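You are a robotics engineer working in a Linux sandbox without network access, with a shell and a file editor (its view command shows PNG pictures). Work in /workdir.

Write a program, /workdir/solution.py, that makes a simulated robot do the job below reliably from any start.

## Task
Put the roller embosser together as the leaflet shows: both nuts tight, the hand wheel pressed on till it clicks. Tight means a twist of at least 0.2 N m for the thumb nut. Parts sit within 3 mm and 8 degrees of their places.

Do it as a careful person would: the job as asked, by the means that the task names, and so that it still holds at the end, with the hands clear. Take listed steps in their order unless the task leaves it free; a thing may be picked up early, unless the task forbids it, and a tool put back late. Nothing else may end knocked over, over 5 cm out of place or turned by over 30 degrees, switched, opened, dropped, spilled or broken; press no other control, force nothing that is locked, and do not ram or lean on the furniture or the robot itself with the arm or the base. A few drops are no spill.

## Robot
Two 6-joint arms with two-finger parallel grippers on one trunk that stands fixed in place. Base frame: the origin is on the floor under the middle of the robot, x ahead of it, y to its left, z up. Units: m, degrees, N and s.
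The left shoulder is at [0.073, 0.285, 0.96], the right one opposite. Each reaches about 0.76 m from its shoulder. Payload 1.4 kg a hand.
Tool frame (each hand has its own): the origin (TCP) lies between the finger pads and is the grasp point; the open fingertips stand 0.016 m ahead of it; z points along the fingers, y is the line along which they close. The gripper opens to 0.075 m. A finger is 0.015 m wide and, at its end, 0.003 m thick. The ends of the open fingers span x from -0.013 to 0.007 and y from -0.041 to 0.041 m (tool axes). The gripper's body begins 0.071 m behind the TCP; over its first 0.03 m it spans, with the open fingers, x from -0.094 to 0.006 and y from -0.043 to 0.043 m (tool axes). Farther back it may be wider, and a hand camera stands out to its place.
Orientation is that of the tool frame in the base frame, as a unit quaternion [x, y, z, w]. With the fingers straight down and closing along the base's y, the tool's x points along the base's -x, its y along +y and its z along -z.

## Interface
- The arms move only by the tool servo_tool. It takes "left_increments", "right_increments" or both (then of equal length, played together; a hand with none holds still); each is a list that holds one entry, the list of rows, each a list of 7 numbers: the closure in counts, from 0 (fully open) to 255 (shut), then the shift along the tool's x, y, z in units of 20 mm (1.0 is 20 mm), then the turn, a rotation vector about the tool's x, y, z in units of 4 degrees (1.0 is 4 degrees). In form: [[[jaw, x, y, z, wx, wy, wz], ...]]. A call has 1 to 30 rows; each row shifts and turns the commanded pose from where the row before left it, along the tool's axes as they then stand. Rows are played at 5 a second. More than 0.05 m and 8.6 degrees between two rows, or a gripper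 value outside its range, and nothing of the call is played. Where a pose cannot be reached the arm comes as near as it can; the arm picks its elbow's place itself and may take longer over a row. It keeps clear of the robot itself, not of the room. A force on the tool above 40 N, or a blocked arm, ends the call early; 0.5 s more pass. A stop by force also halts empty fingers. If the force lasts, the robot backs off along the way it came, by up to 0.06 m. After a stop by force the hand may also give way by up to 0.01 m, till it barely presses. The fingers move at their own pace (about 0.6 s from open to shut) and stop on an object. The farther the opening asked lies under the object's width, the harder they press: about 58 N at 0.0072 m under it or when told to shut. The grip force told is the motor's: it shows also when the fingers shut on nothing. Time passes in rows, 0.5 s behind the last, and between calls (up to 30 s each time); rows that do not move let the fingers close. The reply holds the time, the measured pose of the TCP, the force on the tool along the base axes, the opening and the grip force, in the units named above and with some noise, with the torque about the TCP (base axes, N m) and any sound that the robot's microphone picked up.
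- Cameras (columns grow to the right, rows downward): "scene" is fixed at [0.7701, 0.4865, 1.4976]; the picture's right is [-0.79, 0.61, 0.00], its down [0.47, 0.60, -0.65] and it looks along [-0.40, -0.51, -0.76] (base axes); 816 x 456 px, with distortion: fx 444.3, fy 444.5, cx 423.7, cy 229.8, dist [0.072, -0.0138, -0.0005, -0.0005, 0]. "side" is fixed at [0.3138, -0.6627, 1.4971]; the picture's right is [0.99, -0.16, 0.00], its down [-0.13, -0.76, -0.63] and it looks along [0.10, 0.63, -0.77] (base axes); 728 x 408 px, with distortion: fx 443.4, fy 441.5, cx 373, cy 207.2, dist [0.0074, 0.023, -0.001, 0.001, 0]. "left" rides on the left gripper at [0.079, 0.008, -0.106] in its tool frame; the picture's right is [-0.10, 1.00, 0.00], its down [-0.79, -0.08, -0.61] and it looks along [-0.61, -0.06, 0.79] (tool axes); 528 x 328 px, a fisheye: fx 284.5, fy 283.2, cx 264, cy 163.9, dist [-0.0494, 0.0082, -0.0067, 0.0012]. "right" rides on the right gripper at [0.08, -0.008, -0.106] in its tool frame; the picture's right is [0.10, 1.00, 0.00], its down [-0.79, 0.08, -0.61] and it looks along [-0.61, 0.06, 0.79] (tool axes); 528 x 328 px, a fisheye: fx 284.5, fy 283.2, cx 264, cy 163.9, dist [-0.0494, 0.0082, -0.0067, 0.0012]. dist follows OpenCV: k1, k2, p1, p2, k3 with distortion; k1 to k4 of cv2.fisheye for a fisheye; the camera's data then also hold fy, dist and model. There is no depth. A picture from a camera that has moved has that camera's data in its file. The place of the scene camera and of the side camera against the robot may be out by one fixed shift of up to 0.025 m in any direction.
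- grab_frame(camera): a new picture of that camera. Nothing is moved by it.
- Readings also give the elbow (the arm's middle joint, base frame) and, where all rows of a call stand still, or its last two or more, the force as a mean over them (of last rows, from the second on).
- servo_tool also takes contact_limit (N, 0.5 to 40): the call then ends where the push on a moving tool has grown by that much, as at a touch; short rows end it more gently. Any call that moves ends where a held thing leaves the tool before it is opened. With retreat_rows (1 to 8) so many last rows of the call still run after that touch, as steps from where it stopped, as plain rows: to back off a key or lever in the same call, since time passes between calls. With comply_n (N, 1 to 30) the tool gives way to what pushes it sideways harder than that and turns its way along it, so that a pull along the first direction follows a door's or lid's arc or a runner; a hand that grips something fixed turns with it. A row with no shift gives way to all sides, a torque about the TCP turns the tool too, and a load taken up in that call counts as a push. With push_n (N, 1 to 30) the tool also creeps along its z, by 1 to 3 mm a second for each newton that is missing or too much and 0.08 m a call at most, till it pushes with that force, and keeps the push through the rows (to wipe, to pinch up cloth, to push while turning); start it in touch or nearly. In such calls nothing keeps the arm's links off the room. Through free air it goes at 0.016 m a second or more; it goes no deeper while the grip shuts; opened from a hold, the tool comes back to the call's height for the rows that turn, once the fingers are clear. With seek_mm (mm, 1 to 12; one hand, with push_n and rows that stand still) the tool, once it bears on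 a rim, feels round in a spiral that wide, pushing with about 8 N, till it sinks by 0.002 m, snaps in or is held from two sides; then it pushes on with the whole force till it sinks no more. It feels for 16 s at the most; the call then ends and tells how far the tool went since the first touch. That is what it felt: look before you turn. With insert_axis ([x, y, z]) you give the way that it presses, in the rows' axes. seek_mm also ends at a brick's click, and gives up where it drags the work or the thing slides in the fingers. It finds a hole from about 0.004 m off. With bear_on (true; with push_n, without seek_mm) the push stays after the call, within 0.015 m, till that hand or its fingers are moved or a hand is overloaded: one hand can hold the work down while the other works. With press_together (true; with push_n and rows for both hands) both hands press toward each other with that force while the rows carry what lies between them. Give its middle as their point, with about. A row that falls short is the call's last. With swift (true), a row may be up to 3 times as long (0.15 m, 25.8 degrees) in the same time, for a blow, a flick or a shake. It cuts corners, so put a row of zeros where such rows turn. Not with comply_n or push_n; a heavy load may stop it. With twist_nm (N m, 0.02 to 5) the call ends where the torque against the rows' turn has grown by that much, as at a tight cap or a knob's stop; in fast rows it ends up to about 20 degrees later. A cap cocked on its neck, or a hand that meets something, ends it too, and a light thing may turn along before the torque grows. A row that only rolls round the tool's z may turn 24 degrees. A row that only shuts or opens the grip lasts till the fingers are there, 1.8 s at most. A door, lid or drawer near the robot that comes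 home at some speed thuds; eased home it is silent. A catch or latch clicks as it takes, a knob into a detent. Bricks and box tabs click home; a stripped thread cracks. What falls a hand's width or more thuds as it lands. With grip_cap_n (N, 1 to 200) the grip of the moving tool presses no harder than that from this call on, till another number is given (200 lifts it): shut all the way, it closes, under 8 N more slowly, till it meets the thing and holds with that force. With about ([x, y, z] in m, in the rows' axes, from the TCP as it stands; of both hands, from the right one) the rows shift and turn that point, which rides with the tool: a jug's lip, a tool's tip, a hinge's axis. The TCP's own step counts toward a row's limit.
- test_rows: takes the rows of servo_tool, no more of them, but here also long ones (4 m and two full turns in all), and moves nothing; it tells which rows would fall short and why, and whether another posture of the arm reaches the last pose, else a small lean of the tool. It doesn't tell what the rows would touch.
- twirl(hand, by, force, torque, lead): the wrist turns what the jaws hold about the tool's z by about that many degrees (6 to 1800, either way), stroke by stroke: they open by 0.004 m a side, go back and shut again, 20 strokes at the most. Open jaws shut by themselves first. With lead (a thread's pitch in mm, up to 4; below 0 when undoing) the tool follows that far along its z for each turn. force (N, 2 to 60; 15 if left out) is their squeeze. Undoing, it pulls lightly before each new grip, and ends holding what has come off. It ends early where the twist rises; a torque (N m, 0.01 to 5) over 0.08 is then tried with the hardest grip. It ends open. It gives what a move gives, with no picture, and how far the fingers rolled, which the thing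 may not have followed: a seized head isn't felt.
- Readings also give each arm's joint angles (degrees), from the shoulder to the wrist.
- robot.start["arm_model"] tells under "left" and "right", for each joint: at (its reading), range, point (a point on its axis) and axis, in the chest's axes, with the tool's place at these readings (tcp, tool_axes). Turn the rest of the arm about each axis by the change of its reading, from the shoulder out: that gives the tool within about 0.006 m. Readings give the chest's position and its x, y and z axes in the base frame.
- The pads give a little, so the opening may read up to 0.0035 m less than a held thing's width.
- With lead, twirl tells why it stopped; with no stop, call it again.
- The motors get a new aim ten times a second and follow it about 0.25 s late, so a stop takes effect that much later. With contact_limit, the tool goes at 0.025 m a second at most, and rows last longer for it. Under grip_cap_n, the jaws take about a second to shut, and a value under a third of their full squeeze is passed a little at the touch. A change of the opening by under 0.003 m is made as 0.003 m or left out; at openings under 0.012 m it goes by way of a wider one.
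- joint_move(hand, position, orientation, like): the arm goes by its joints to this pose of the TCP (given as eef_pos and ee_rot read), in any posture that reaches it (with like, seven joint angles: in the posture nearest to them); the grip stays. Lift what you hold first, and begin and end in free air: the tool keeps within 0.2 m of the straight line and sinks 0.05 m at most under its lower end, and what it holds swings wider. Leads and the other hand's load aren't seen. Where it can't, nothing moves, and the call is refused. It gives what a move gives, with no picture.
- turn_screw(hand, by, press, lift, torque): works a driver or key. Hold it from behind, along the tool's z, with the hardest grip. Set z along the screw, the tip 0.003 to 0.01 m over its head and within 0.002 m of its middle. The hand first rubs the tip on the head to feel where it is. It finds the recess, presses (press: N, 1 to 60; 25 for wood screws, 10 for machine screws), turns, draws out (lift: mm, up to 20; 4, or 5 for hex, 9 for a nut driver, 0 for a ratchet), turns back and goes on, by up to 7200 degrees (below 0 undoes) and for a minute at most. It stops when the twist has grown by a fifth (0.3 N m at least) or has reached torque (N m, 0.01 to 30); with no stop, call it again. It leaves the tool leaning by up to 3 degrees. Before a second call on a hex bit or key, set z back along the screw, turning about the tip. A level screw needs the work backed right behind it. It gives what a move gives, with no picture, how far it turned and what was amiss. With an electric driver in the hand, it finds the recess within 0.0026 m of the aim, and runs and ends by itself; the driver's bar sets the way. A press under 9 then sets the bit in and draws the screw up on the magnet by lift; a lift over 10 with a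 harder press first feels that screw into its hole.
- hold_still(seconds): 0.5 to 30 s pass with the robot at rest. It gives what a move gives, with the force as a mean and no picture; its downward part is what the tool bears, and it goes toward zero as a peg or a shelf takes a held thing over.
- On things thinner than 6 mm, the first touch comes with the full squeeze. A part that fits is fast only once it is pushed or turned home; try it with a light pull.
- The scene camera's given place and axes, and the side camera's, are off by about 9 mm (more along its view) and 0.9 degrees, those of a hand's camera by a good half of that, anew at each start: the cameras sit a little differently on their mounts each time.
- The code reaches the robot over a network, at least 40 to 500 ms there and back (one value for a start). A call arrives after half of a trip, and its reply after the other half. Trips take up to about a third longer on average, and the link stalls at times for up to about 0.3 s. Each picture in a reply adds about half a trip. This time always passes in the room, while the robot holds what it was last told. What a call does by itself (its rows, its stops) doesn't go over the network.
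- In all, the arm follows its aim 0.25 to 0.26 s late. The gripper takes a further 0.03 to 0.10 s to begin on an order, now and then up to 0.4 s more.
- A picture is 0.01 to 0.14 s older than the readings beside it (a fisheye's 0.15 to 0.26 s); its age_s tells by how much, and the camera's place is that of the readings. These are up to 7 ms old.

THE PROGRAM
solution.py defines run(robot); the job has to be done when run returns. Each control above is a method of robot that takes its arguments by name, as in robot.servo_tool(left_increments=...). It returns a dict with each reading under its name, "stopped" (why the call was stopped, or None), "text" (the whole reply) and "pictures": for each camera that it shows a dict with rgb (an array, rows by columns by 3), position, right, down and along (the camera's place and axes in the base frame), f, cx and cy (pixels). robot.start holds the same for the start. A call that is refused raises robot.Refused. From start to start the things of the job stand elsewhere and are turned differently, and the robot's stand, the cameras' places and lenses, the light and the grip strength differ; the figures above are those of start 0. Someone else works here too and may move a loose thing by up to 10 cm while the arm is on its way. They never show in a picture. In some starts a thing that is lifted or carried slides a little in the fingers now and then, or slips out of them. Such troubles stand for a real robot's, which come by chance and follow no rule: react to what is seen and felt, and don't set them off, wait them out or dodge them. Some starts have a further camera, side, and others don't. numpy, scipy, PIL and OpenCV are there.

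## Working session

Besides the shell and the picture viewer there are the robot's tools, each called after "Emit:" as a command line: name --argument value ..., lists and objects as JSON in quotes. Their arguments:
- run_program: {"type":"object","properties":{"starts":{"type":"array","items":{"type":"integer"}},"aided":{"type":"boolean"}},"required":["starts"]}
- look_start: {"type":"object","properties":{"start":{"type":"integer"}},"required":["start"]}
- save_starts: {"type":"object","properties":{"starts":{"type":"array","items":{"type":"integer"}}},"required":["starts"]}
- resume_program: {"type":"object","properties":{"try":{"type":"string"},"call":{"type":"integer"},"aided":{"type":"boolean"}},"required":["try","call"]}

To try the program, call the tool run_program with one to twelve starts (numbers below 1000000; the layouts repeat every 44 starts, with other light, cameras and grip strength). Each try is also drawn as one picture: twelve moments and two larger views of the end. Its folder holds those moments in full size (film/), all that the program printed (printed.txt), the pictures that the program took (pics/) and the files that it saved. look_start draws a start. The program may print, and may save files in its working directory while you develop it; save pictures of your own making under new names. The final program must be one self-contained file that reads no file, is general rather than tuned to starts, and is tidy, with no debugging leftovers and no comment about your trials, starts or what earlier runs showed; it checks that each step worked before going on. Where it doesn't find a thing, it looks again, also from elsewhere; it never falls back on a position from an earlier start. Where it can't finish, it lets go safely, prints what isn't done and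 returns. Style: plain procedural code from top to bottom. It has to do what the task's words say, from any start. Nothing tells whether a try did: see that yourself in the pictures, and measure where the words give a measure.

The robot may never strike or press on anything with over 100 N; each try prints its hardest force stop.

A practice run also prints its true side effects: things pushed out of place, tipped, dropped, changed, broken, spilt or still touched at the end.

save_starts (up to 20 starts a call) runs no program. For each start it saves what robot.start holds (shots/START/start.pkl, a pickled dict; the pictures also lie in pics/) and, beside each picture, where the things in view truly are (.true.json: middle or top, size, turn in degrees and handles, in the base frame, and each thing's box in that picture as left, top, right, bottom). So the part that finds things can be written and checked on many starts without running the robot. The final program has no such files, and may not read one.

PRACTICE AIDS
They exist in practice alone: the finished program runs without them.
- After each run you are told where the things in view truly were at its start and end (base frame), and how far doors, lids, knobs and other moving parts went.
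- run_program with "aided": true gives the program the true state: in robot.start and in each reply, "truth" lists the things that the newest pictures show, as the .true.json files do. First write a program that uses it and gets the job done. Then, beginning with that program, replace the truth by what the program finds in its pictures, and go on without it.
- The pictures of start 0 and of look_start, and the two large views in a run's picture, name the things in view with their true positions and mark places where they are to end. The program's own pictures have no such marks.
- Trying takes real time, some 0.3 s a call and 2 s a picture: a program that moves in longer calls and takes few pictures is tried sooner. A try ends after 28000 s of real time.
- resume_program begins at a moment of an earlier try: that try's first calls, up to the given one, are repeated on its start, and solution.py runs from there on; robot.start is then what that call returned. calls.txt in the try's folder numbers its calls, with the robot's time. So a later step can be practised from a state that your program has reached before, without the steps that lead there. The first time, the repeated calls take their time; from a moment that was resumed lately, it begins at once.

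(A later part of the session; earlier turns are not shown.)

```bash
cd /workdir; cat src/a_geom.py src/b_track.py src/c_arm.py
```

```text
import cv2
import numpy as np
from scipy.optimize import least_squares
from scipy.spatial import ConvexHull
from scipy.spatial.transform import Rotation

MM = 0.001
BEVEL = 0.8 * MM
X, Y, Z = np.eye(3)


# ---------------------------------------------------------------- poses (4 x 4 matrices)

def pose(rotation=None, position=(0, 0, 0)):
    result = np.eye(4)
    if rotation is not None:
        result[:3, :3] = rotation
    result[:3, 3] = position
    return result


def shift(x=0.0, y=0.0, z=0.0):
    return pose(None, (x, y, z))


def spin(rotation_vector):
    return cv2.Rodrigues(np.asarray(rotation_vector, float))[0]


def turn(axis, degrees):
    return pose(spin(np.asarray(axis) * np.radians(degrees)))


def spin_of(rotation):
    return Rotation.from_matrix(rotation[:3, :3]).as_rotvec()


def inverse(a):
    return pose(a[:3, :3].T, -a[:3, :3].T @ a[:3, 3])


def apply(a, points):
    return np.asarray(points) @ a[:3, :3].T + a[:3, 3]


def unit(vectors):
    return vectors / np.maximum(np.linalg.norm(vectors, axis=-1, keepdims=True), 1e-12)


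def nudged(a, step, pivot=None):
    """Pose a, shifted by step[:3] and turned by step[3:] about the pivot (its own origin by default)."""
    pivot = a[:3, 3] if pivot is None else pivot
    rotation = spin(step[3:6])
    return pose(rotation @ a[:3, :3], pivot + rotation @ (a[:3, 3] - pivot) + step[:3])


def gap(a, b, pivot=None):
    """The step that takes pose a to pose b, as nudged takes it."""
    pivot = a[:3, 3] if pivot is None else pivot
    change = b @ inverse(a)
    return np.r_[apply(change, pivot) - pivot, spin_of(change)]


def apart(a, b):
    """Distance (m) and angle (degrees) between two poses."""
    step = gap(a, b)
    return np.linalg.norm(step[:3]), np.degrees(np.linalg.norm(step[3:]))


def angle_between(u, v):
    return np.degrees(np.arccos(np.clip(unit(u) @ unit(v), -1, 1)))


def heading(vector):
    return np.degrees(np.arctan2(vector[1], vector[0]))


def skew(v):
    return np.array([[0, -v[2], v[1]], [v[2], 0, -v[0]], [-v[1], v[0], 0.0]])


# ---------------------------------------------------------------- shapes made of boxes and rods

def hull_planes(corners):
    return np.unique(ConvexHull(corners).equations.round(7), axis=0)


def distance_to(pieces, points):
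    """How far (at least) each point is from the nearest of the convex pieces; below 0 inside one."""
    return np.min([(points @ planes[:, :3].T + planes[:, 3]).max(-1) for planes in pieces], axis=0)


def blocked(pieces, points, eye, margin=-0.12 * MM, spared=0.0):
    """Which points have a convex piece, grown by the margin, between them and the eye and not just next to them."""
    found = np.zeros(len(points), bool)
    least = spared / np.linalg.norm(points - eye, axis=1)
    for planes in pieces:
        start = planes[:, :3] @ points.T + (planes[:, 3:] - margin)
        slope = (planes[:, :3] @ eye + planes[:, 3] - margin)[:, None] - start
        slope[np.abs(slope) < 1e-12] = 1e-12
        where = -start / slope
        found |= np.maximum(np.where(slope < 0, where, 0).max(0), least) < np.where(slope > 0, where, 1).min(0)
    return found


def circle(axis, centre, radius, count):
    """Points on a circle round a coordinate axis, and their tangents."""
    u, v = np.eye(3)[(axis + 1) % 3], np.eye(3)[(axis + 2) % 3]
    angles = (np.arange(count)[:, None] + 0.5) * 2 * np.pi / count
    return centre + radius * (np.cos(angles) * u + np.sin(angles) * v), np.cos(angles) * v - np.sin(angles) * u


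def spaced(low, high, step):
    count = max(1, int(round((high - low) / step)))
    return low + (np.arange(count) + 0.5) * (high - low) / count


def make_shape(boxes=(), rods=(), holes=(), step=1.0):
    """Boxes (x0, x1, y0, y1, z0, z1), rods (axis, start, length, radius), holes (axis, centre, radius), in mm."""
    boxes = [np.sort(np.reshape(box, (3, 2)) * MM, axis=1) for box in boxes]
    rods = [(axis, np.array(start) * MM, length * MM, radius * MM) for axis, start, length, radius in rods]
    step *= MM
    corners = [np.stack(np.meshgrid(*box), -1).reshape(-1, 3) for box in boxes]
    corners += [np.vstack([circle(axis, start + end * np.eye(3)[axis], radius, 16 + int(radius / MM))[0] for end in (0, length)])
                for axis, start, length, radius in rods]
    pieces = [hull_planes(c) for c in corners]
    points, tangents, asides, skin, normals = [], [], [], [], []
    for box in boxes:
        for axis in range(3):
            u, v = (axis + 1) % 3, (axis + 2) % 3
            for a in box[u]:
                for b in box[v]:
                    line = np.zeros((len(spaced(*box[axis], step)), 3))
                    line[:, axis], line[:, u], line[:, v] = spaced(*box[axis], step), a, b
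                    points.append(line)
                    tangents.append(np.eye(3)[[axis] * len(line)])
                    asides.append(np.eye(3)[[u] * len(line)])
            for side, outward in zip(box[axis], (-1, 1)):
                grid = np.stack(np.meshgrid(spaced(*box[u], 2 * step), spaced(*box[v], 2 * step)), -1).reshape(-1, 2)
                face = np.full((len(grid), 3), side)
                face[:, [u, v]] = grid
                skin.append(face)
                normals.append(outward * np.eye(3)[[axis] * len(face)])
    for axis, start, length, radius in rods:
        along = np.eye(3)[axis]
        for end, outward in ((0, -1), (length, 1)):
            ring, tangent = circle(axis, start + end * along, radius, max(12, int(6.3 * radius / step)))
            points.append(ring)
            tangents.append(tangent)
            asides.append(np.tile(along, (len(ring), 1)))
            for share in (0.5, 0.8):
                skin.append(circle(axis, start + end * along, share * radius, max(6, int(2 * radius / step)))[0])
                normals.append(np.tile(outward * along, (len(skin[-1]), 1)))
        for place in spaced(0, length, 2 * step):
            ring, tangent = circle(axis, start + place * along, radius, max(8, int(3 * radius / step)))
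            skin.append(ring)
            normals.append(np.cross(tangent, along))
    points, tangents, asides = np.vstack(points), np.vstack(tangents), np.vstack(asides)
    across = np.cross(tangents, asides)
    quarters = np.array([a * asides + b * across for a in (-1, 1) for b in (-1, 1)])
    filled = np.array([distance_to(pieces, points + 0.25 * MM * quarter) < 0 for quarter in quarters])
    outward = -(quarters * filled[:, :, None]).sum(0) * (filled.sum(0) == 1)[:, None]
    points, tangents, outward = [values[filled.sum(0) % 2 == 1] for values in (points, tangents, outward)]
    for axis, centre, radius in holes:
        ring, tangent = circle(axis, np.array(centre) * MM, radius * MM, 20)
        points, tangents, outward = np.vstack([points, ring]), np.vstack([tangents, tangent]), np.vstack([outward, 0 * ring])
    skin, normals = np.vstack(skin), np.vstack(normals)
    bare = distance_to(pieces, skin + 0.3 * MM * normals) > 0
    return {"pieces": pieces, "points": points, "tangents": tangents, "outward": outward, "rods": rods, "step": step,
            "corners": np.vstack(corners), "radius": np.linalg.norm(np.vstack(corners), axis=1).max(), "skin": skin[bare], "normals": normals[bare]}


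def outline(shape, eye):
    """Points and tangents on those edges of a shape that are seen from the eye (all in the shape's frame)."""
    points, tangents = [shape["points"]], [shape["tangents"]]
    for axis, start, length, radius in shape["rods"]:
        along = np.eye(3)[axis]
        toward = (eye - start) * (1 - along)
        sine = min(radius / max(np.linalg.norm(toward), 1e-9), 1.0)
        for side in (-1, 1):
            offset = radius * (sine * unit(toward) + side * np.sqrt(1 - sine ** 2) * np.cross(along, unit(toward)))
            points.append(start + offset + spaced(0, length, shape["step"])[:, None] * along)
            tangents.append(np.tile(along, (len(points[-1]), 1)))
    points, tangents = np.vstack(points), np.vstack(tangents)
    seen = ~blocked(shape["pieces"], points, eye)
    sideways = unit(np.cross(shape["tangents"], eye - shape["points"]))
    reach = (sideways * shape["outward"]).sum(1, keepdims=True)
    points[:len(reach)] -= BEVEL * sideways * np.sign(reach) * np.maximum(np.abs(reach) - 1, 0.29 * np.abs(reach))
    return points[seen], tangents[seen]


# ---------------------------------------------------------------- pictures

def project(lens, points, with_slope=False):
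    """Pixels of points given in the frame of a fisheye camera, and optionally d(pixel) / d(point)."""
    x, y, z = points[:, 0], points[:, 1], points[:, 2]
    radius = np.maximum(np.hypot(x, y), 1e-9)
    angle = np.minimum(np.arctan2(radius, z), 1.35)
    k = lens["dist"]
    a2 = angle ** 2
    scale = angle * (1 + a2 * (k[0] + a2 * (k[1] + a2 * (k[2] + a2 * k[3])))) / radius
    focal = np.array([lens["f"], lens["fy"]])
    pixels = points[:, :2] * scale[:, None] * focal + [lens["cx"], lens["cy"]]
    if not with_slope:
        return pixels
    growth = (1 + a2 * (3 * k[0] + a2 * (5 * k[1] + a2 * (7 * k[2] + a2 * 9 * k[3])))) / (radius ** 2 + z ** 2)
    outward = points[:, :2] / radius[:, None]
    slope = np.zeros((len(points), 2, 3))
    slope[:, :, :2] = scale[:, None, None] * np.eye(2) + (growth * z - scale)[:, None, None] * outward[:, :, None] * outward[:, None, :]
    slope[:, :, 2] = -(growth * radius)[:, None] * outward
    return pixels, slope * focal[:, None]


def sight_lines(lens, pixels):
    """Unit directions, in the camera's frame, of the given pixels."""
    flat = (np.reshape(pixels, (-1, 2)) - [lens["cx"], lens["cy"]]) / [lens["f"], lens["fy"]]
    bent = np.maximum(np.linalg.norm(flat, axis=1), 1e-9)
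    angles = np.linspace(0, 1.35, 300)
    table = angles * np.polyval(np.r_[lens["dist"][3::-1], 1], angles ** 2)
    angle = np.interp(bent, table, angles)
    return np.c_[flat * (np.sin(angle) / bent)[:, None], np.cos(angle)]


def sample(image, pixels):
    """The image's values at an array of (column, row) places."""
    flat = np.reshape(pixels, (-1, 2)).astype(np.float32)
    padded = np.resize(flat, ((len(flat) // 1024 + 1) * 1024, 2)).reshape(-1, 1024, 2)
    values = cv2.remap(image, padded, None, cv2.INTER_LINEAR, borderMode=cv2.BORDER_REPLICATE)
    return values.reshape((-1,) + image.shape[2:])[:len(flat)].reshape(pixels.shape[:-1] + image.shape[2:])


def in_picture(view, pixels, border=3):
    rows, columns = view["rgb"].shape[:2]
    return (pixels > border).all(-1) & (pixels < [columns - 1 - border, rows - 1 - border]).all(-1)


def edge_images(rgb):
    """A picture's colour gradients, and the gain that brings their grain to the size 1."""
    light = rgb.astype(np.float32) / 255
    smooth = cv2.GaussianBlur(light ** 1.35, (0, 0), 0.7)
    gradients = np.dstack([cv2.Scharr(smooth, -1, 1, 0), cv2.Scharr(smooth, -1, 0, 1)])
    gain = (cv2.GaussianBlur(light.max(2), (0, 0), 1.5) + 0.05) ** -0.85
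    grain = max(np.median((np.linalg.norm(gradients, axis=2) * gain)[light.max(2) >= min(0.15, light.max())]), 0.2)
    return {"gradients": (gradients * 2000).astype(np.int16), "gain": gain / grain / 2000, "lines": None}


def given_pose(picture):
    axes = np.array([picture["right"], picture["down"], picture["along"]]).T
    return pose(Rotation.from_matrix(axes).as_matrix(), picture["position"])


def line_field(view, blur):
    """For each pixel, the doubled direction of the edge there, as long as the edge is clear (0 to 1)."""
    if view["lines"] is None:
        scaled = view["gradients"] * view["gain"][:, :, None]
        dx, dy = scaled[:, :, :3], scaled[:, :, 3:]
        xx, yy, xy = (dx * dx).sum(2), (dy * dy).sum(2), (dx * dy).sum(2)
        view["lines"] = np.dstack([xx - yy, 2 * xy]) / (xx + yy + 12)[:, :, None]
    return cv2.GaussianBlur(view["lines"], (0, 0), blur)


def drawn_edges(view, in_camera, points, tangents, step):
    """Edge points as a view shows them: places in the camera's frame, pixels, normals and lengths in pixels."""
    points, tangents = apply(in_camera, points), tangents @ in_camera[:3, :3].T
    pixels, slope = project(view["lens"], points, True)
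    along = np.einsum("nij,nj->ni", slope, tangents)
    length = np.linalg.norm(along, axis=1)
    keep = in_picture(view, pixels) & (length * np.linalg.norm(points, axis=1) > 0.15 * view["lens"]["f"]) & (points[:, 2] > 0.01)
    normals = unit(along[keep][:, ::-1] * [1, -1])
    return {"points": points[keep], "pixels": pixels[keep], "normals": normals, "length": np.minimum(length[keep] * step, 4.0),
            "drift": slope[keep], "slope": np.einsum("ni,nij->nj", normals, slope[keep])}


def match_edges(view, edges, reach):
    """For each edge point, how far along its normal the picture's edge lies (pixels), and how sure that is."""
    offsets = np.arange(-reach - 1, reach + 1.01, 0.5)
    normals = edges["normals"][:, None, :]
    places = edges["pixels"][:, None, :] + offsets[:, None] * normals
    aside = 0.6 * normals[..., ::-1] * [1, -1]
    gradients = sample(view["gradients"], places + aside) / np.float32(2) + sample(view["gradients"], places - aside) / np.float32(2)
    dx, dy = gradients[..., :3], gradients[..., 3:]
    nx, ny = normals[..., :1].astype(np.float32), normals[..., 1:].astype(np.float32)
    across, along = np.linalg.norm(dx * nx + dy * ny, axis=2), np.linalg.norm(dx * ny - dy * nx, axis=2)
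    left, middle, right = across[:, :-2], across[:, 1:-1], across[:, 2:]
    strength = middle * sample(view["gain"], places[:, 1:-1])
    peak = (middle >= left) & (middle > right) & (middle > 1.8 * along[:, 1:-1]) & (strength > 1.3)
    sure = peak * strength ** 2 / (strength ** 2 + 16)
    best = np.argmax(sure * np.exp(-0.5 * (offsets[1:-1] / (0.6 * reach)) ** 2), axis=1)
    pick = np.arange(len(best)), best
    bend = np.minimum(left[pick] - 2 * middle[pick] + right[pick], -1e-6)
    return offsets[1:-1][best] + np.clip(0.25 * (left[pick] - right[pick]) / bend, -0.3, 0.3), sure[pick]


# ---------------------------------------------------------------- the arms' kinematics

DOWN = np.diag([-1.0, 1.0, -1.0])
SHOULDER_OUT, UPPER_ARM, WRIST = 0.020, 0.264, 0.074
FOREARM, FOREARM_KINK = np.hypot(0.245, 0.060), np.arctan2(0.060, 0.245)
HAND = np.array([0.044, 0.0, 0.1663])
# Joints: swing, shoulder, elbow, wrist pitch, wrist yaw, roll.
JOINT_LOW = np.radians([-110, -40, 36, -84, -80, -114])
JOINT_HIGH = np.radians([110, 110, 168, 84, 80, 114])
# An arm's error: offsets of the six joints, sag of shoulder, elbow and wrist, shift and tilt of its base.
USUAL_ERROR = np.r_[np.zeros(6), np.radians([0.5, 0, 1.2]), np.zeros(3), np.radians([0, -0.8])]
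ERROR_SPREAD = np.r_[np.radians([0.6, 0.7, 0.8, 3.5, 2, 3, 0.5, 1.2, 0.8]), 0.03, 0.01, 0.01, np.radians([0.3, 0.5])]


def tool_at(arm, joints):
    """Tool poses for joint angles (one set or an array of sets)."""
    swing, shoulder, elbow, pitch, yaw, roll = np.moveaxis(np.asarray(joints, float), -1, 0)
    fore, link = shoulder + elbow - FOREARM_KINK, shoulder + elbow + pitch
    out = SHOULDER_OUT + UPPER_ARM * np.sin(shoulder) + FOREARM * np.sin(fore) + WRIST * np.sin(link)
    up = UPPER_ARM * np.cos(shoulder) + FOREARM * np.cos(fore) + WRIST * np.cos(link)
    rotation = (Rotation.from_euler("ZYX", np.stack([swing, link - np.pi, yaw], -1))
                * Rotation.from_rotvec(-roll[..., None] * Z)).as_matrix() @ DOWN
    tools = np.zeros(np.shape(swing) + (4, 4))
    tools[..., :3, :3], tools[..., 3, 3] = rotation, 1
    tools[..., :3, 3] = arm["shoulder"] + np.stack([out * np.cos(swing), out * np.sin(swing), up], -1) + rotation @ HAND
    return tools


def joints_at(arm, tools):
    """Joint angles for tool poses; for a pose beyond the reach the elbow's angle goes on falling."""
    rotation = tools[..., :3, :3] @ DOWN
    x, y, up = np.moveaxis(tools[..., :3, 3] - tools[..., :3, :3] @ HAND - arm["shoulder"], -1, 0)
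    swing = np.arctan2(y, x)
    cosine, sine = np.cos(swing)[..., None], np.sin(swing)[..., None]
    ahead = cosine * rotation[..., 0, :] + sine * rotation[..., 1, :]
    aside = cosine * rotation[..., 1, :] - sine * rotation[..., 0, :]
    link = np.pi + np.arctan2(ahead[..., 2], rotation[..., 2, 2])
    out, up = np.hypot(x, y) - SHOULDER_OUT - WRIST * np.sin(link), up - WRIST * np.cos(link)
    stretch = (out ** 2 + up ** 2 - UPPER_ARM ** 2 - FOREARM ** 2) / (2 * UPPER_ARM * FOREARM)
    bend = np.arccos(np.clip(stretch, -1, 1))
    shoulder = np.arctan2(out, up) - np.arctan2(FOREARM * np.sin(bend), UPPER_ARM + FOREARM * np.cos(bend))
    elbow = bend + FOREARM_KINK
    return np.stack([swing, shoulder, elbow - 3 * np.maximum(stretch - 1, 0), link - shoulder - elbow,
                     -np.arcsin(np.clip(aside[..., 2], -1, 1)), -np.arctan2(aside[..., 0], aside[..., 1])], -1)


def joint_errors(error, joints):
    """What the readings of the joints miss: a fixed offset each, and sag under the arm's weight."""
    upper, fore, link = np.moveaxis(np.sin(np.cumsum(joints[..., 1:4], -1) - [0, FOREARM_KINK, 0]), -1, 0)
    sag = np.stack([upper + 0.6 * fore + 0.4 * link - 0.9, fore + 0.6 * link - 0.9, link - 0.3], -1) * error[6:9]
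    return error[:6] + sag @ np.eye(6)[1:4]


def base_error(arm, error):
    return nudged(np.eye(4), np.r_[error[9:14], 0], arm["shoulder"])


def true_tool(arm, read, error=None):
    """Where the tool is when it reads so."""
    error = arm["error"] if error is None else error
    joints = joints_at(arm, read)
    return base_error(arm, error) @ tool_at(arm, joints + joint_errors(error, joints))


def read_joints(arm, tools):
    """The joint readings at which the tool truly has these poses."""
    joints = joints_at(arm, inverse(base_error(arm, arm["error"])) @ tools)
    return joints - joint_errors(arm["error"], joints - arm["error"][:6])


def joint_room(arm, tools):
    """How far (degrees) the joint nearest to its end is from it, both as read and in truth."""
    both = np.stack([read_joints(arm, tools), joints_at(arm, tools)])
    return np.degrees(np.minimum(both - JOINT_LOW, JOINT_HIGH - both).min((0, -1)))


def tip_error(arm, error):
    read = tool_at(arm, np.radians([-120 * arm["shoulder"][1] / 3, 25, 90, 60, 0, 0]))
    return (true_tool(arm, read, error) - read)[:3, 3]


def usual_error(arm, wrist_offsets=(0, 0, 0)):
    error = USUAL_ERROR + np.r_[0, 0, 0, wrist_offsets, np.zeros(8)]
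    error[9:12] = -tip_error(arm, error)
    return error


def first_error_weights(arm):
    """The errors are small, and they nearly cancel at the fingertips in the middle of the work space."""
    slopes = np.transpose([tip_error(arm, step) for step in np.eye(14) * 1e-4]) * 1e4
    return np.diag(ERROR_SPREAD ** -2.0) + slopes.T @ slopes / (4 * MM) ** 2
```

```bash
cd /workdir; cat src/d_parts.py src/e_fit.py src/f_find.py
```

```text
# ---------------------------------------------------------------- the parts of the kit and the gripper (mm)

AXIS_Y, SLOT_X, STUD_Y = 17.5, 80.0, 21.0
BASE_TOP, SILL, POST_TOP, STUD_TOP, PIN_TOP = 12.3, 24.0, 95.0, 111.4, 104.0
FEED_X, FEED_Y, FEED_TOP, FEED_PIN_TOP = 58.0, -34.5, 48.0, 56.5
BASE_HALF = np.array([94, 62.5]) * MM
ROLLERS, COLLAR = ("rubber", "flower"), 7 * MM
MAT_HALF, MAT_RIM, MAT_THICKNESS = np.array([150.0, 380.0]), 6.0, 9.0


def frame_shape():
    """The origin is under the middle of the base; x runs toward the hand wheel, y away from the feed plate."""
    boxes, rods = [(-94, 94, -62, 62.5, 0, BASE_TOP)], []
    for s in (-1, 1):
        boxes.append((s * 73.8, s * 86.2, AXIS_Y - 11.3, AXIS_Y + 11.3, BASE_TOP, SILL))
        boxes.append((s * 52, s * 64, FEED_Y - 11.8, FEED_Y + 11.8, BASE_TOP, FEED_TOP))
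        rods.append((2, (s * FEED_X, FEED_Y, FEED_TOP), FEED_PIN_TOP - FEED_TOP, 1.9))
        for t in (-1, 1):
            boxes.append((s * 73.8, s * 86.2, AXIS_Y + t * 11.3, AXIS_Y + t * 30.1, BASE_TOP, POST_TOP))
            top, radius = (STUD_TOP, 2.8) if s == t else (PIN_TOP, 2.2)
            rods.append((2, (s * SLOT_X, AXIS_Y + t * STUD_Y, POST_TOP), top - POST_TOP, radius))
    return make_shape(boxes, rods, step=2)


def slider_shape(height, upper_groove, lower_groove):
    boxes = [(-9.5, 9.5, -5.5, 5.5, lower_groove - height / 2, height / 2 - upper_groove)]
    for t in (-1, 1):
        boxes.append((-9.5, 9.5, t * 5.5, t * 11, -height / 2, height / 2))
        boxes += [(s * 6.5, s * 9.5, t * 11, t * 16, -height / 2, height / 2) for s in (-1, 1)]
    return make_shape(boxes)


def roller_shape(with_stub):
    rods = [(0, (-92, 0, 0), 189 if with_stub else 184, 4.9), (0, (-49.5, 0, 0), 99, 15),
            (0, (-70, 0, 0), 4.5, 7), (0, (65.5, 0, 0), 4.5, 7)]
    return make_shape([], rods + [(0, (97, 0, 0), 14, 3.8)] * with_stub, step=1.5)


SHAPES = {
    "frame": frame_shape(),
    "half": slider_shape(14, 5, 0),
    "double": slider_shape(30, 5, 5),
    "pad": slider_shape(12, 0, 0),
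    "rubber": roller_shape(True),
    "flower": roller_shape(False),
    "bridge": make_shape([(-68, 68, -12, 12, -3, 3), (68, 92, -30, 30, -3, 3), (-68, -92, -30, 30, -3, 3)], [],
                         [(2, (s * SLOT_X, t * STUD_Y, z), 3.2) for s in (-1, 1) for t in (-1, 1) for z in (-3, 3)], 1.5),
    "feed": make_shape([(-66, 66, -22, 22, -5.5, -1.5), (47, 50, -22, 22, -1.5, 5.5), (-47, -50, -22, 22, -1.5, 5.5)], [],
                       [(2, (s * FEED_X, 0, z), 2.7) for s in (-1, 1) for z in (-5.5, -1.5)], 1.5),
    "nut": make_shape([], [(2, (0, 0, -5), 10, 13)], [(2, (0, 0, z), 2.8) for z in (-5, 5)]),
    "wheel": make_shape([], [(0, (-7, 0, 0), 14, 24)], [(0, (x, 0, 0), 4) for x in (-7, 7)]),
    "mat": make_shape([np.r_[np.outer(MAT_HALF - MAT_RIM, (-1, 1)).ravel(), -0.6, 0]], step=5),
    "ground": make_shape([(-900, 900, -900, 900, -99, -MAT_THICKNESS), np.r_[np.outer(MAT_HALF, (-1, 1)).ravel(), -99, 0]], step=300),
    "rests": make_shape([(50, 112, y - 5, y + 5, 0, 8) for y in (180, 320)] + [(84, 128, y - 5, y + 5, 0, 8) for y in (-320, -220)]
                        + [(x - 3, x + 3, 215, 285, 0, 5) for x in (-111, -77, -32, 2)]
                        + [(x - 3, x + 3, -205, -175, 0, 8) for x in (6, 46)], step=3),
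    "rim": make_shape([np.r_[np.outer(MAT_HALF, (-1, 1)).ravel(), -MAT_THICKNESS, -3.5]], step=15),
    "stand": make_shape([(-100, 163, -450, 450, 700, 863)], step=150),
    "leaflet": make_shape([(0, 310, -380, 320, -100, 0)], step=15),
}
# The leaflet's easel stands somewhere behind this slope.
LEAFLET_ON_MAT = shift(168 * MM, 0, -MAT_THICKNESS * MM) @ turn(Y, -63)
COUNTS = {"frame": 1, "bridge": 1, "rubber": 1, "flower": 1, "feed": 1, "wheel": 1, "pad": 2, "half": 4, "double": 2, "nut": 2}

# Cross sections of a finger: z, the x of its back edge, its thickness. Its front lies at x = 6.
FINGER = np.array([(16, -4.7, 2.6), (8, -13.2, 4.2), (-12, -29.8, 8.0), (-26, -45, 14.0), (-42, -94, 20.7), (-57, -94, 23)])
FINGER_CORNERS = [np.array([(x, y, z) for z, back, thickness in pair for x in (6, back) for y in (0, thickness)]) * MM
                  for pair in (FINGER[[0, 1, 2]], FINGER[[2, 3]], FINGER[[3, 4, 5]])]
FINGER_PIECES = [hull_planes(corners) for corners in FINGER_CORNERS]
GRIPPER_BODY = make_shape([(-96, 8, -48, 48, -100, -56), (-74, -14, -30, 30, -200, -100),
                           (-14, 70, -12, 12, -114, -100), (66, 98, -22, 22, -124, -92)], step=20)


def finger_ridges():
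    """Points along the four long edges of a finger and across its tip."""
    z = np.r_[16:-12:-2, -12:-58:-3]
    back, thickness = [np.interp(-z, -FINGER[:, 0], FINGER[:, k]) for k in (1, 2)]
    ridges = [np.c_[x, y, z] for x in (np.full(len(z), 6), back) for y in (np.zeros(len(z)), thickness)]
    return np.vstack(ridges + [[(x, y, 16) for x in (-2, 0.6, 3.3) for y in (0, 2.6)]]) * MM


FINGER_RIDGES = finger_ridges()


def gripper_shape(opening):
    """Convex pieces and edge points of the gripper in the tool's frame."""
    moved = [planes - np.outer(planes[:, 1], (0, 0, 0, opening / 2)) for planes in FINGER_PIECES]
    points = FINGER_RIDGES + opening / 2 * Y
    return {"pieces": moved + [planes * (1, -1, 1, 1) for planes in moved] + GRIPPER_BODY["pieces"],
            "points": np.vstack([points, points * (1, -1, 1), GRIPPER_BODY["points"], GRIPPER_BODY["corners"]])}


def finger_edges(opening):
    """Points and tangents on the outline that the fingers show to their own camera."""
    outer = np.array([(6, 0, 16), (6, 2.6, 16), (6, 8.0, -12), (6, 19.8, -40)])
    inner = np.array([(-4.7, 0, 16), (-13.2, 0, 8), (-26.5, 0.4, -8), (-36, 0.9, -20)])
    points, tangents = [], []
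    for line in (outer, inner) if opening > 0.03 else (outer,):
        for a, b in zip(line[:-1], line[1:]):
            places = spaced(0, np.linalg.norm(b - a), 0.8)
            points.append((a + places[:, None] * unit(b - a)) * MM + opening / 2 * Y)
            tangents.append(np.tile(unit(b - a), (len(places), 1)))
    points, tangents = np.vstack(points), np.vstack(tangents)
    return np.vstack([points, points * (1, -1, 1)]), np.vstack([tangents, tangents * (1, -1, 1)])


# ---------------------------------------------------------------- fitting shapes to the views

def spread_of(metres, degrees, axes=np.eye(3)):
    """The covariance of a pose that is known so well along and about the given axes."""
    both = np.kron(np.eye(2), axes)
    return both @ np.diag(np.r_[np.ones(3) * metres, np.radians(np.ones(3) * degrees)] ** 2) @ both.T


def make_thing(kind, where, spread=None):
    return {"kind": kind, "shape": SHAPES[kind], "pose": where, "spread": spread, "seat": None, "unsure": False}


STAND = make_thing("stand", np.eye(4))


def make_view(arm, picture, opening):
    view = {"rgb": picture["rgb"], "lens": {key: picture[key] for key in ("f", "fy", "cx", "cy", "dist")}, "arm": arm,
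            "opening": opening, "read": given_pose(picture) @ inverse(arm["given mount"]), **edge_images(picture["rgb"])}
    view["camera"] = expected_camera(view)
    return view


def expected_camera(view, step=np.zeros(14)):
    arm = view["arm"]
    return true_tool(arm, view["read"], arm["error"] + step) @ arm["mount"]


def hidden(view, points, others):
    """Which points the gripper or one of the other things covers."""
    mount, eye = view["arm"]["mount"], view["camera"][:3, 3]
    in_tool = apply(mount @ inverse(view["camera"]), points)
    covered = blocked(gripper_shape(view["opening"])["pieces"][:7], in_tool, mount[:3, 3], 0.7 * MM, 1.2 * MM)
    lines = unit(points - eye)
    for other in list(others) + [STAND] * int(eye[0] < 0.17):
        near = (np.linalg.norm(np.cross(lines, other["pose"][:3, 3] - eye), axis=1) < other["shape"]["radius"] + MM) & ~covered
        if near.any() and other["kind"] != "mat":
            back = inverse(other["pose"])
            covered[near] = blocked(other["shape"]["pieces"], apply(back, points[near]), apply(back, eye), 0.4 * MM, 1.5 * MM)
    return covered


def visible_outline(view, thing, others):
    """The points and tangents, in the thing's frame, of the edges that the view can show."""
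    where = inverse(view["camera"]) @ thing["pose"]
    points, tangents = outline(thing["shape"], inverse(where)[:3, 3])
    keep = in_picture(view, project(view["lens"], apply(where, points)), -20)
    keep[keep] = ~hidden(view, apply(thing["pose"], points[keep]), [other for other in others if other is not thing])
    return points[keep], tangents[keep]


def edges_of(view, thing, points, tangents):
    return drawn_edges(view, inverse(view["camera"]) @ thing["pose"], points, tangents, thing["shape"]["step"])


def edge_terms(view, edges, reach):
    """How far each edge point has to move, its weight, and how well the picture already bears it out."""
    offsets, sure = match_edges(view, edges, reach)
    weights = 0.5 * sure * edges["length"] / (1 + (offsets / (0.3 * reach)) ** 2) ** 2
    return offsets, weights, sure * np.exp(-0.5 * (offsets / 0.8) ** 2)


def adjust(views, things, reaches, others=(), cameras=None, learn=()):
    """Moves the things, the cameras (if their spread is given) and the errors of the arms in learn till the edges fit.

    Each thing gets the spread of the fit, the length of its edges in view (pixels) and the share of them that is borne out."""
    first_camera, first_arm = 6 * len(things), 6 * (len(things) + len(views))
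    priors = [(thing.get("expected", thing["pose"]), np.linalg.inv(thing["spread"])) for thing in things]
    errors, outlines = [arm["error"] for arm in learn], {}
    for turn_number, reach in enumerate(reaches):
        size = first_arm + 14 * len(learn)
        matrix, pull = np.eye(size) * 1e-6, np.zeros(size)

        def add(columns, slopes, weights, wanted):
            weighted = slopes.T * weights if weights.ndim == 1 else slopes.T @ weights
            matrix[np.ix_(columns, columns)] += weighted @ slopes
            pull[columns] += weighted @ wanted

        for j, thing in enumerate(things):
            own = np.arange(6 * j, 6 * j + 6)
            add(own, np.eye(6), priors[j][1], gap(thing["pose"], priors[j][0]))
            lengths, borne = 1e-9, 0.0
            for i, view in enumerate(views):
                if turn_number % 3 == 0:
                    outlines[i, j] = visible_outline(view, thing, others)
                edges = edges_of(view, thing, *outlines[i, j])
                if len(edges["points"]) > 5:
                    offsets, weights, agrees = edge_terms(view, edges, reach)
                    lengths, borne = lengths + edges["length"].sum(), borne + agrees @ edges["length"]
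                    eye = view["camera"]
                    slopes, points = edges["slope"] @ eye[:3, :3].T, apply(eye, edges["points"])
                    slopes = np.c_[slopes, np.cross(points - thing["pose"][:3, 3], slopes), -slopes, -np.cross(points - eye[:3, 3], slopes)]
                    columns = own if cameras is None else np.r_[own, first_camera + 6 * i + np.arange(6)]
                    add(columns, slopes[:, :len(columns)], weights, offsets)
            thing["seen"], thing["support"] = lengths, borne / lengths
        for i, view in enumerate(() if cameras is None else views):
            expected, columns, slopes = expected_camera(view), first_camera + 6 * i + np.arange(6), np.eye(6)
            for k, arm in enumerate(learn):
                if arm is view["arm"]:
                    columns = np.r_[columns, first_arm + 14 * k + np.arange(14)]
                    slopes = np.c_[slopes, np.transpose([gap(expected, expected_camera(view, step)) for step in np.eye(14) * 1e-4]) * -1e4]
            add(columns, slopes, np.linalg.inv(cameras), gap(view["camera"], expected))
        for k, arm in enumerate(learn):
            add(first_arm + 14 * k + np.arange(14), np.eye(14), arm["error weights"], errors[k] - arm["error"])
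        spreads = np.linalg.inv(matrix)
        step = spreads @ pull
        for j, thing in enumerate(things):
            thing["pose"] = nudged(thing["pose"], step[6 * j:6 * j + 6])
            thing["fit spread"] = spreads[6 * j:6 * j + 6, 6 * j:6 * j + 6]
        for i, view in enumerate(views):
            view["camera"] = nudged(view["camera"], step[first_camera + 6 * i:][:6])
        for k, arm in enumerate(learn):
            own = slice(first_arm + 14 * k, first_arm + 14 * k + 14)
            arm["error"], arm["fit weights"] = arm["error"] + step[own], np.linalg.inv(spreads[own, own])


def agreement(field, pixels, normals):
    """How well a line field bears out edges at these pixels (-1 to 1)."""
    found = sample(field, pixels)
    return found[..., 0] * (normals[..., 0] ** 2 - normals[..., 1] ** 2) + found[..., 1] * 2 * normals[..., 0] * normals[..., 1]


def find_mount(arm, views):
    """Finds where the camera sits on its hand from the fingers' outline. Returns the share of it that fits."""
    def edges_in(view, mount):
        return drawn_edges(view, inverse(mount), *finger_edges(view["opening"]), 0.8 * MM)

    mount = arm["given mount"]
    moves = np.stack(np.meshgrid(*[np.arange(-14, 14.1, 1.5) * MM] * 3), -1).reshape(-1, 3)
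    scores = -np.linalg.norm(moves, axis=1)
    for view in views:
        edges = {key: values[::4] for key, values in edges_in(view, mount).items()}
        pixels = project(view["lens"], (edges["points"] - (moves @ mount[:3, :3])[:, None]).reshape(-1, 3))
        scores = scores + agreement(line_field(view, 1.5), pixels.reshape(len(moves), -1, 2), edges["normals"]).mean(1)
    mount = shift(*moves[np.argmax(scores)]) @ mount
    for reach in (5, 4, 3, 3, 2, 2):
        matrix = np.linalg.inv(spread_of(6 * MM, 0.4))
        pull, support = matrix @ gap(mount, arm["given mount"]), []
        for view in views:
            edges = edges_in(view, mount)
            offsets, weights, agrees = edge_terms(view, edges, reach)
            slopes = -np.c_[edges["slope"] @ mount[:3, :3].T, np.cross(edges["points"], edges["slope"]) @ mount[:3, :3].T]
            matrix, pull = matrix + slopes.T * weights @ slopes / len(views), pull + slopes.T @ (weights * offsets) / len(views)
            support.append(agrees.mean())
        mount = nudged(mount, np.linalg.solve(matrix, pull))
    arm["mount"] = mount
    return max(support)


def thinned(edges, count):
    """So many of the edge points, evenly spread along the edges."""
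    total = np.cumsum(edges["length"])
    chosen = np.searchsorted(total, spaced(0, total[-1], total[-1] / count))
    return {key: values[chosen] for key, values in edges.items()}


def search_step(shown, pivot, spread, count=700):
    """The small step of things that best brings their edges onto the lines of the views. Shown holds views with edges."""
    rng, root, groups = np.random.default_rng(0), np.linalg.cholesky(spread), []
    for view, edges in shown:
        if edges["length"].sum() > 40:
            edges = thinned(edges, 120)
            drift = edges["drift"] @ view["camera"][:3, :3].T
            drift = np.dstack([drift, np.cross((apply(view["camera"], edges["points"]) - pivot)[:, None], drift)])
            groups.append((line_field(view, 2.0), edges, (drift @ root).reshape(-1, 6)))
    tries = np.vstack([np.zeros(6), rng.normal(size=(2 * count, 6))])
    for shrink in (0.5, 0.3, 0.18, 0.1, 0):
        scores = -0.004 * (tries ** 2).sum(1)
        for field, edges, drift in groups:
            scores += agreement(field, edges["pixels"] + (tries @ drift.T).reshape(len(tries), -1, 2), edges["normals"]).mean(1) / len(groups)
        best = tries[np.argsort(-scores)[:15]]
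        tries = np.vstack([best, best[rng.integers(15, size=count // 2)] + shrink * rng.normal(size=(count // 2, 6))])
    return root @ best[0]


def search_camera(view, things, others, spread):
    """Roughly aligns a view's camera with things whose places are known. The spread is that of the tool."""
    pivot = (view["camera"] @ inverse(view["arm"]["mount"]))[:3, 3]
    parts = [edges_of(view, thing, *visible_outline(view, thing, others)) for thing in things]
    edges = {key: np.concatenate([part[key] for part in parts]) for key in parts[0]}
    view["camera"] = nudged(view["camera"], -search_step([(view, edges)], pivot, spread), pivot)


def search_thing(views, thing, others):
    """Roughly aligns a thing with the views, within its spread."""
    shown = [(view, edges_of(view, thing, *visible_outline(view, thing, others))) for view in views]
    thing["pose"] = nudged(thing["pose"], search_step(shown, thing["pose"][:3, 3], thing["spread"]))


# ---------------------------------------------------------------- finding the mat

TABLE_GUESS = 0.75
CAMERA_SPREAD = spread_of(1.2 * MM, 0.3)


def on_plane(camera, lines, height):
    """Where a camera's sight lines meet a level plane."""
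    lines = lines @ camera[:3, :3].T
    return camera[:3, 3] + lines * ((height - camera[2, 3]) / np.minimum(lines[:, 2], -0.02))[:, None]


def balanced(view):
    """The picture's colours as shares of the table top's."""
    return cv2.GaussianBlur(view["rgb"], (0, 0), 0.9) / view["arm"]["white"].astype(np.float32)


def looks_green(colours):
    red, green, blue = np.moveaxis(colours, -1, 0)
    return (green > 1.15 * red) & (red > 0.42 * green) & (blue < 1.05 * green) & (green > 0.13) & (green < 0.65)


def table_samples(view):
    """A grid of pixels that may show the table, with their colours."""
    rows, columns = view["rgb"].shape[:2]
    pixels = np.stack(np.meshgrid(np.arange(2, columns, 3), np.arange(2, rows, 3)), -1).reshape(-1, 2)
    x, y, _ = on_plane(view["camera"], sight_lines(view["lens"], pixels), TABLE_GUESS).T
    pixels = pixels[(x > 0.08) & (x < 0.85) & (np.abs(y) < 0.75)]
    return pixels, cv2.GaussianBlur(view["rgb"], (0, 0), 1.0)[pixels[:, 1], pixels[:, 0]].astype(float)


def find_white(arm, views):
    """Takes the table top as this camera's white; where it is overexposed, goes by the mat."""
    colours = np.vstack([table_samples(view)[1] for view in views])
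    least = colours.min(1)
    white = np.median(colours[(least > 0.45 * colours.max(1)) & (least > 0.5 * np.percentile(least, 95)) & (colours[:, 1] > 0.7 * colours[:, 0])], axis=0)
    green = looks_green(colours / white)
    if white.max() > 240 and green.sum() > 100:
        white = np.maximum(white, np.median(colours[green], axis=0) / (0.27, 0.40, 0.345))
    arm["white"] = white


def find_mat(views):
    """A first pose of the mat and first tilts of the hands: green has to lie on the mat, and bare table beside it."""
    rng, groups = np.random.default_rng(0), []
    for view in views:
        pixels, colours = table_samples(view)
        colours = colours / view["arm"]["white"]
        mask = cv2.morphologyEx(looks_green(balanced(view)).astype(np.uint8), cv2.MORPH_OPEN, np.ones((5, 5)))
        green = mask[pixels[:, 1], pixels[:, 0]] > 0
        bare = (colours.min(1) > 0.65) & (colours.max(1) < 1.2 * colours.min(1))
        if green.sum() > 100:
            chosen = np.r_[rng.permutation(np.flatnonzero(green))[:900], rng.permutation(np.flatnonzero(bare))[:900]]
            groups.append((view, sight_lines(view["lens"], pixels[chosen]), np.where(green[chosen], 1.0, -0.5)))
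    if not groups:
        return None
    arms = list({view["arm"]["hand"]: view["arm"] for view in views}.values())
    inner = (MAT_HALF - MAT_RIM / 2) * MM

    def misfit(values, softness):
        for k, arm in enumerate(arms):
            arm["error"] = usual_error(arm, values[4 + 3 * k:7 + 3 * k])
        found = [values[4:] / 0.05, [(values[2] - TABLE_GUESS) / 0.03]]
        for view, lines, signs in groups:
            points = (on_plane(expected_camera(view), lines, values[2]) - values[:3]) @ spin(values[3] * Z)
            wrong = np.maximum((np.abs(points[:, :2]) - inner).max(1) * np.sign(signs), 0) / softness
            found.append(np.abs(signs) * wrong / np.sqrt(1 + wrong ** 2))
        return np.concatenate(found)

    middle = np.vstack([on_plane(view["camera"], lines[signs > 0], TABLE_GUESS) for view, lines, signs in groups])
    values = np.r_[np.percentile(middle[:, :2], (3, 97), axis=0).mean(0), TABLE_GUESS, np.zeros(1 + 3 * len(arms))]
    for softness in (0.04, 0.015, 0.006):
        values = least_squares(misfit, values, args=(softness,), x_scale=0.01, max_nfev=8, ftol=1e-3).x
    misfit(values, 1)
    for view in views:
        view["camera"] = expected_camera(view)
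    return make_thing("mat", pose(spin(values[3] * Z), values[:3]), spread_of(0.03, (0.001, 0.001, 5)))


def align_with_mat(views, mat, arms):
    """Fits the mat, the cameras and the arms' errors to the edge of the green, in pictures that show no other edge near it."""
    plain = []
    for view in views:
        red = np.clip(balanced(view)[:, :, :1], 0.3, 0.7)
        plain.append(dict(view, **edge_images((255 * np.dstack([red] * 3)).astype(np.uint8))))
        search_camera(plain[-1], [mat], [], spread_of(4 * MM, 1.5))
    for arm in arms:
        arm["error"] = usual_error(arm)
    adjust(plain, [mat], (4, 7, 6, 5, 4, 3, 3), [], CAMERA_SPREAD, arms)
    for view, fitted in zip(views, plain):
        view["camera"] = fitted["camera"]
```

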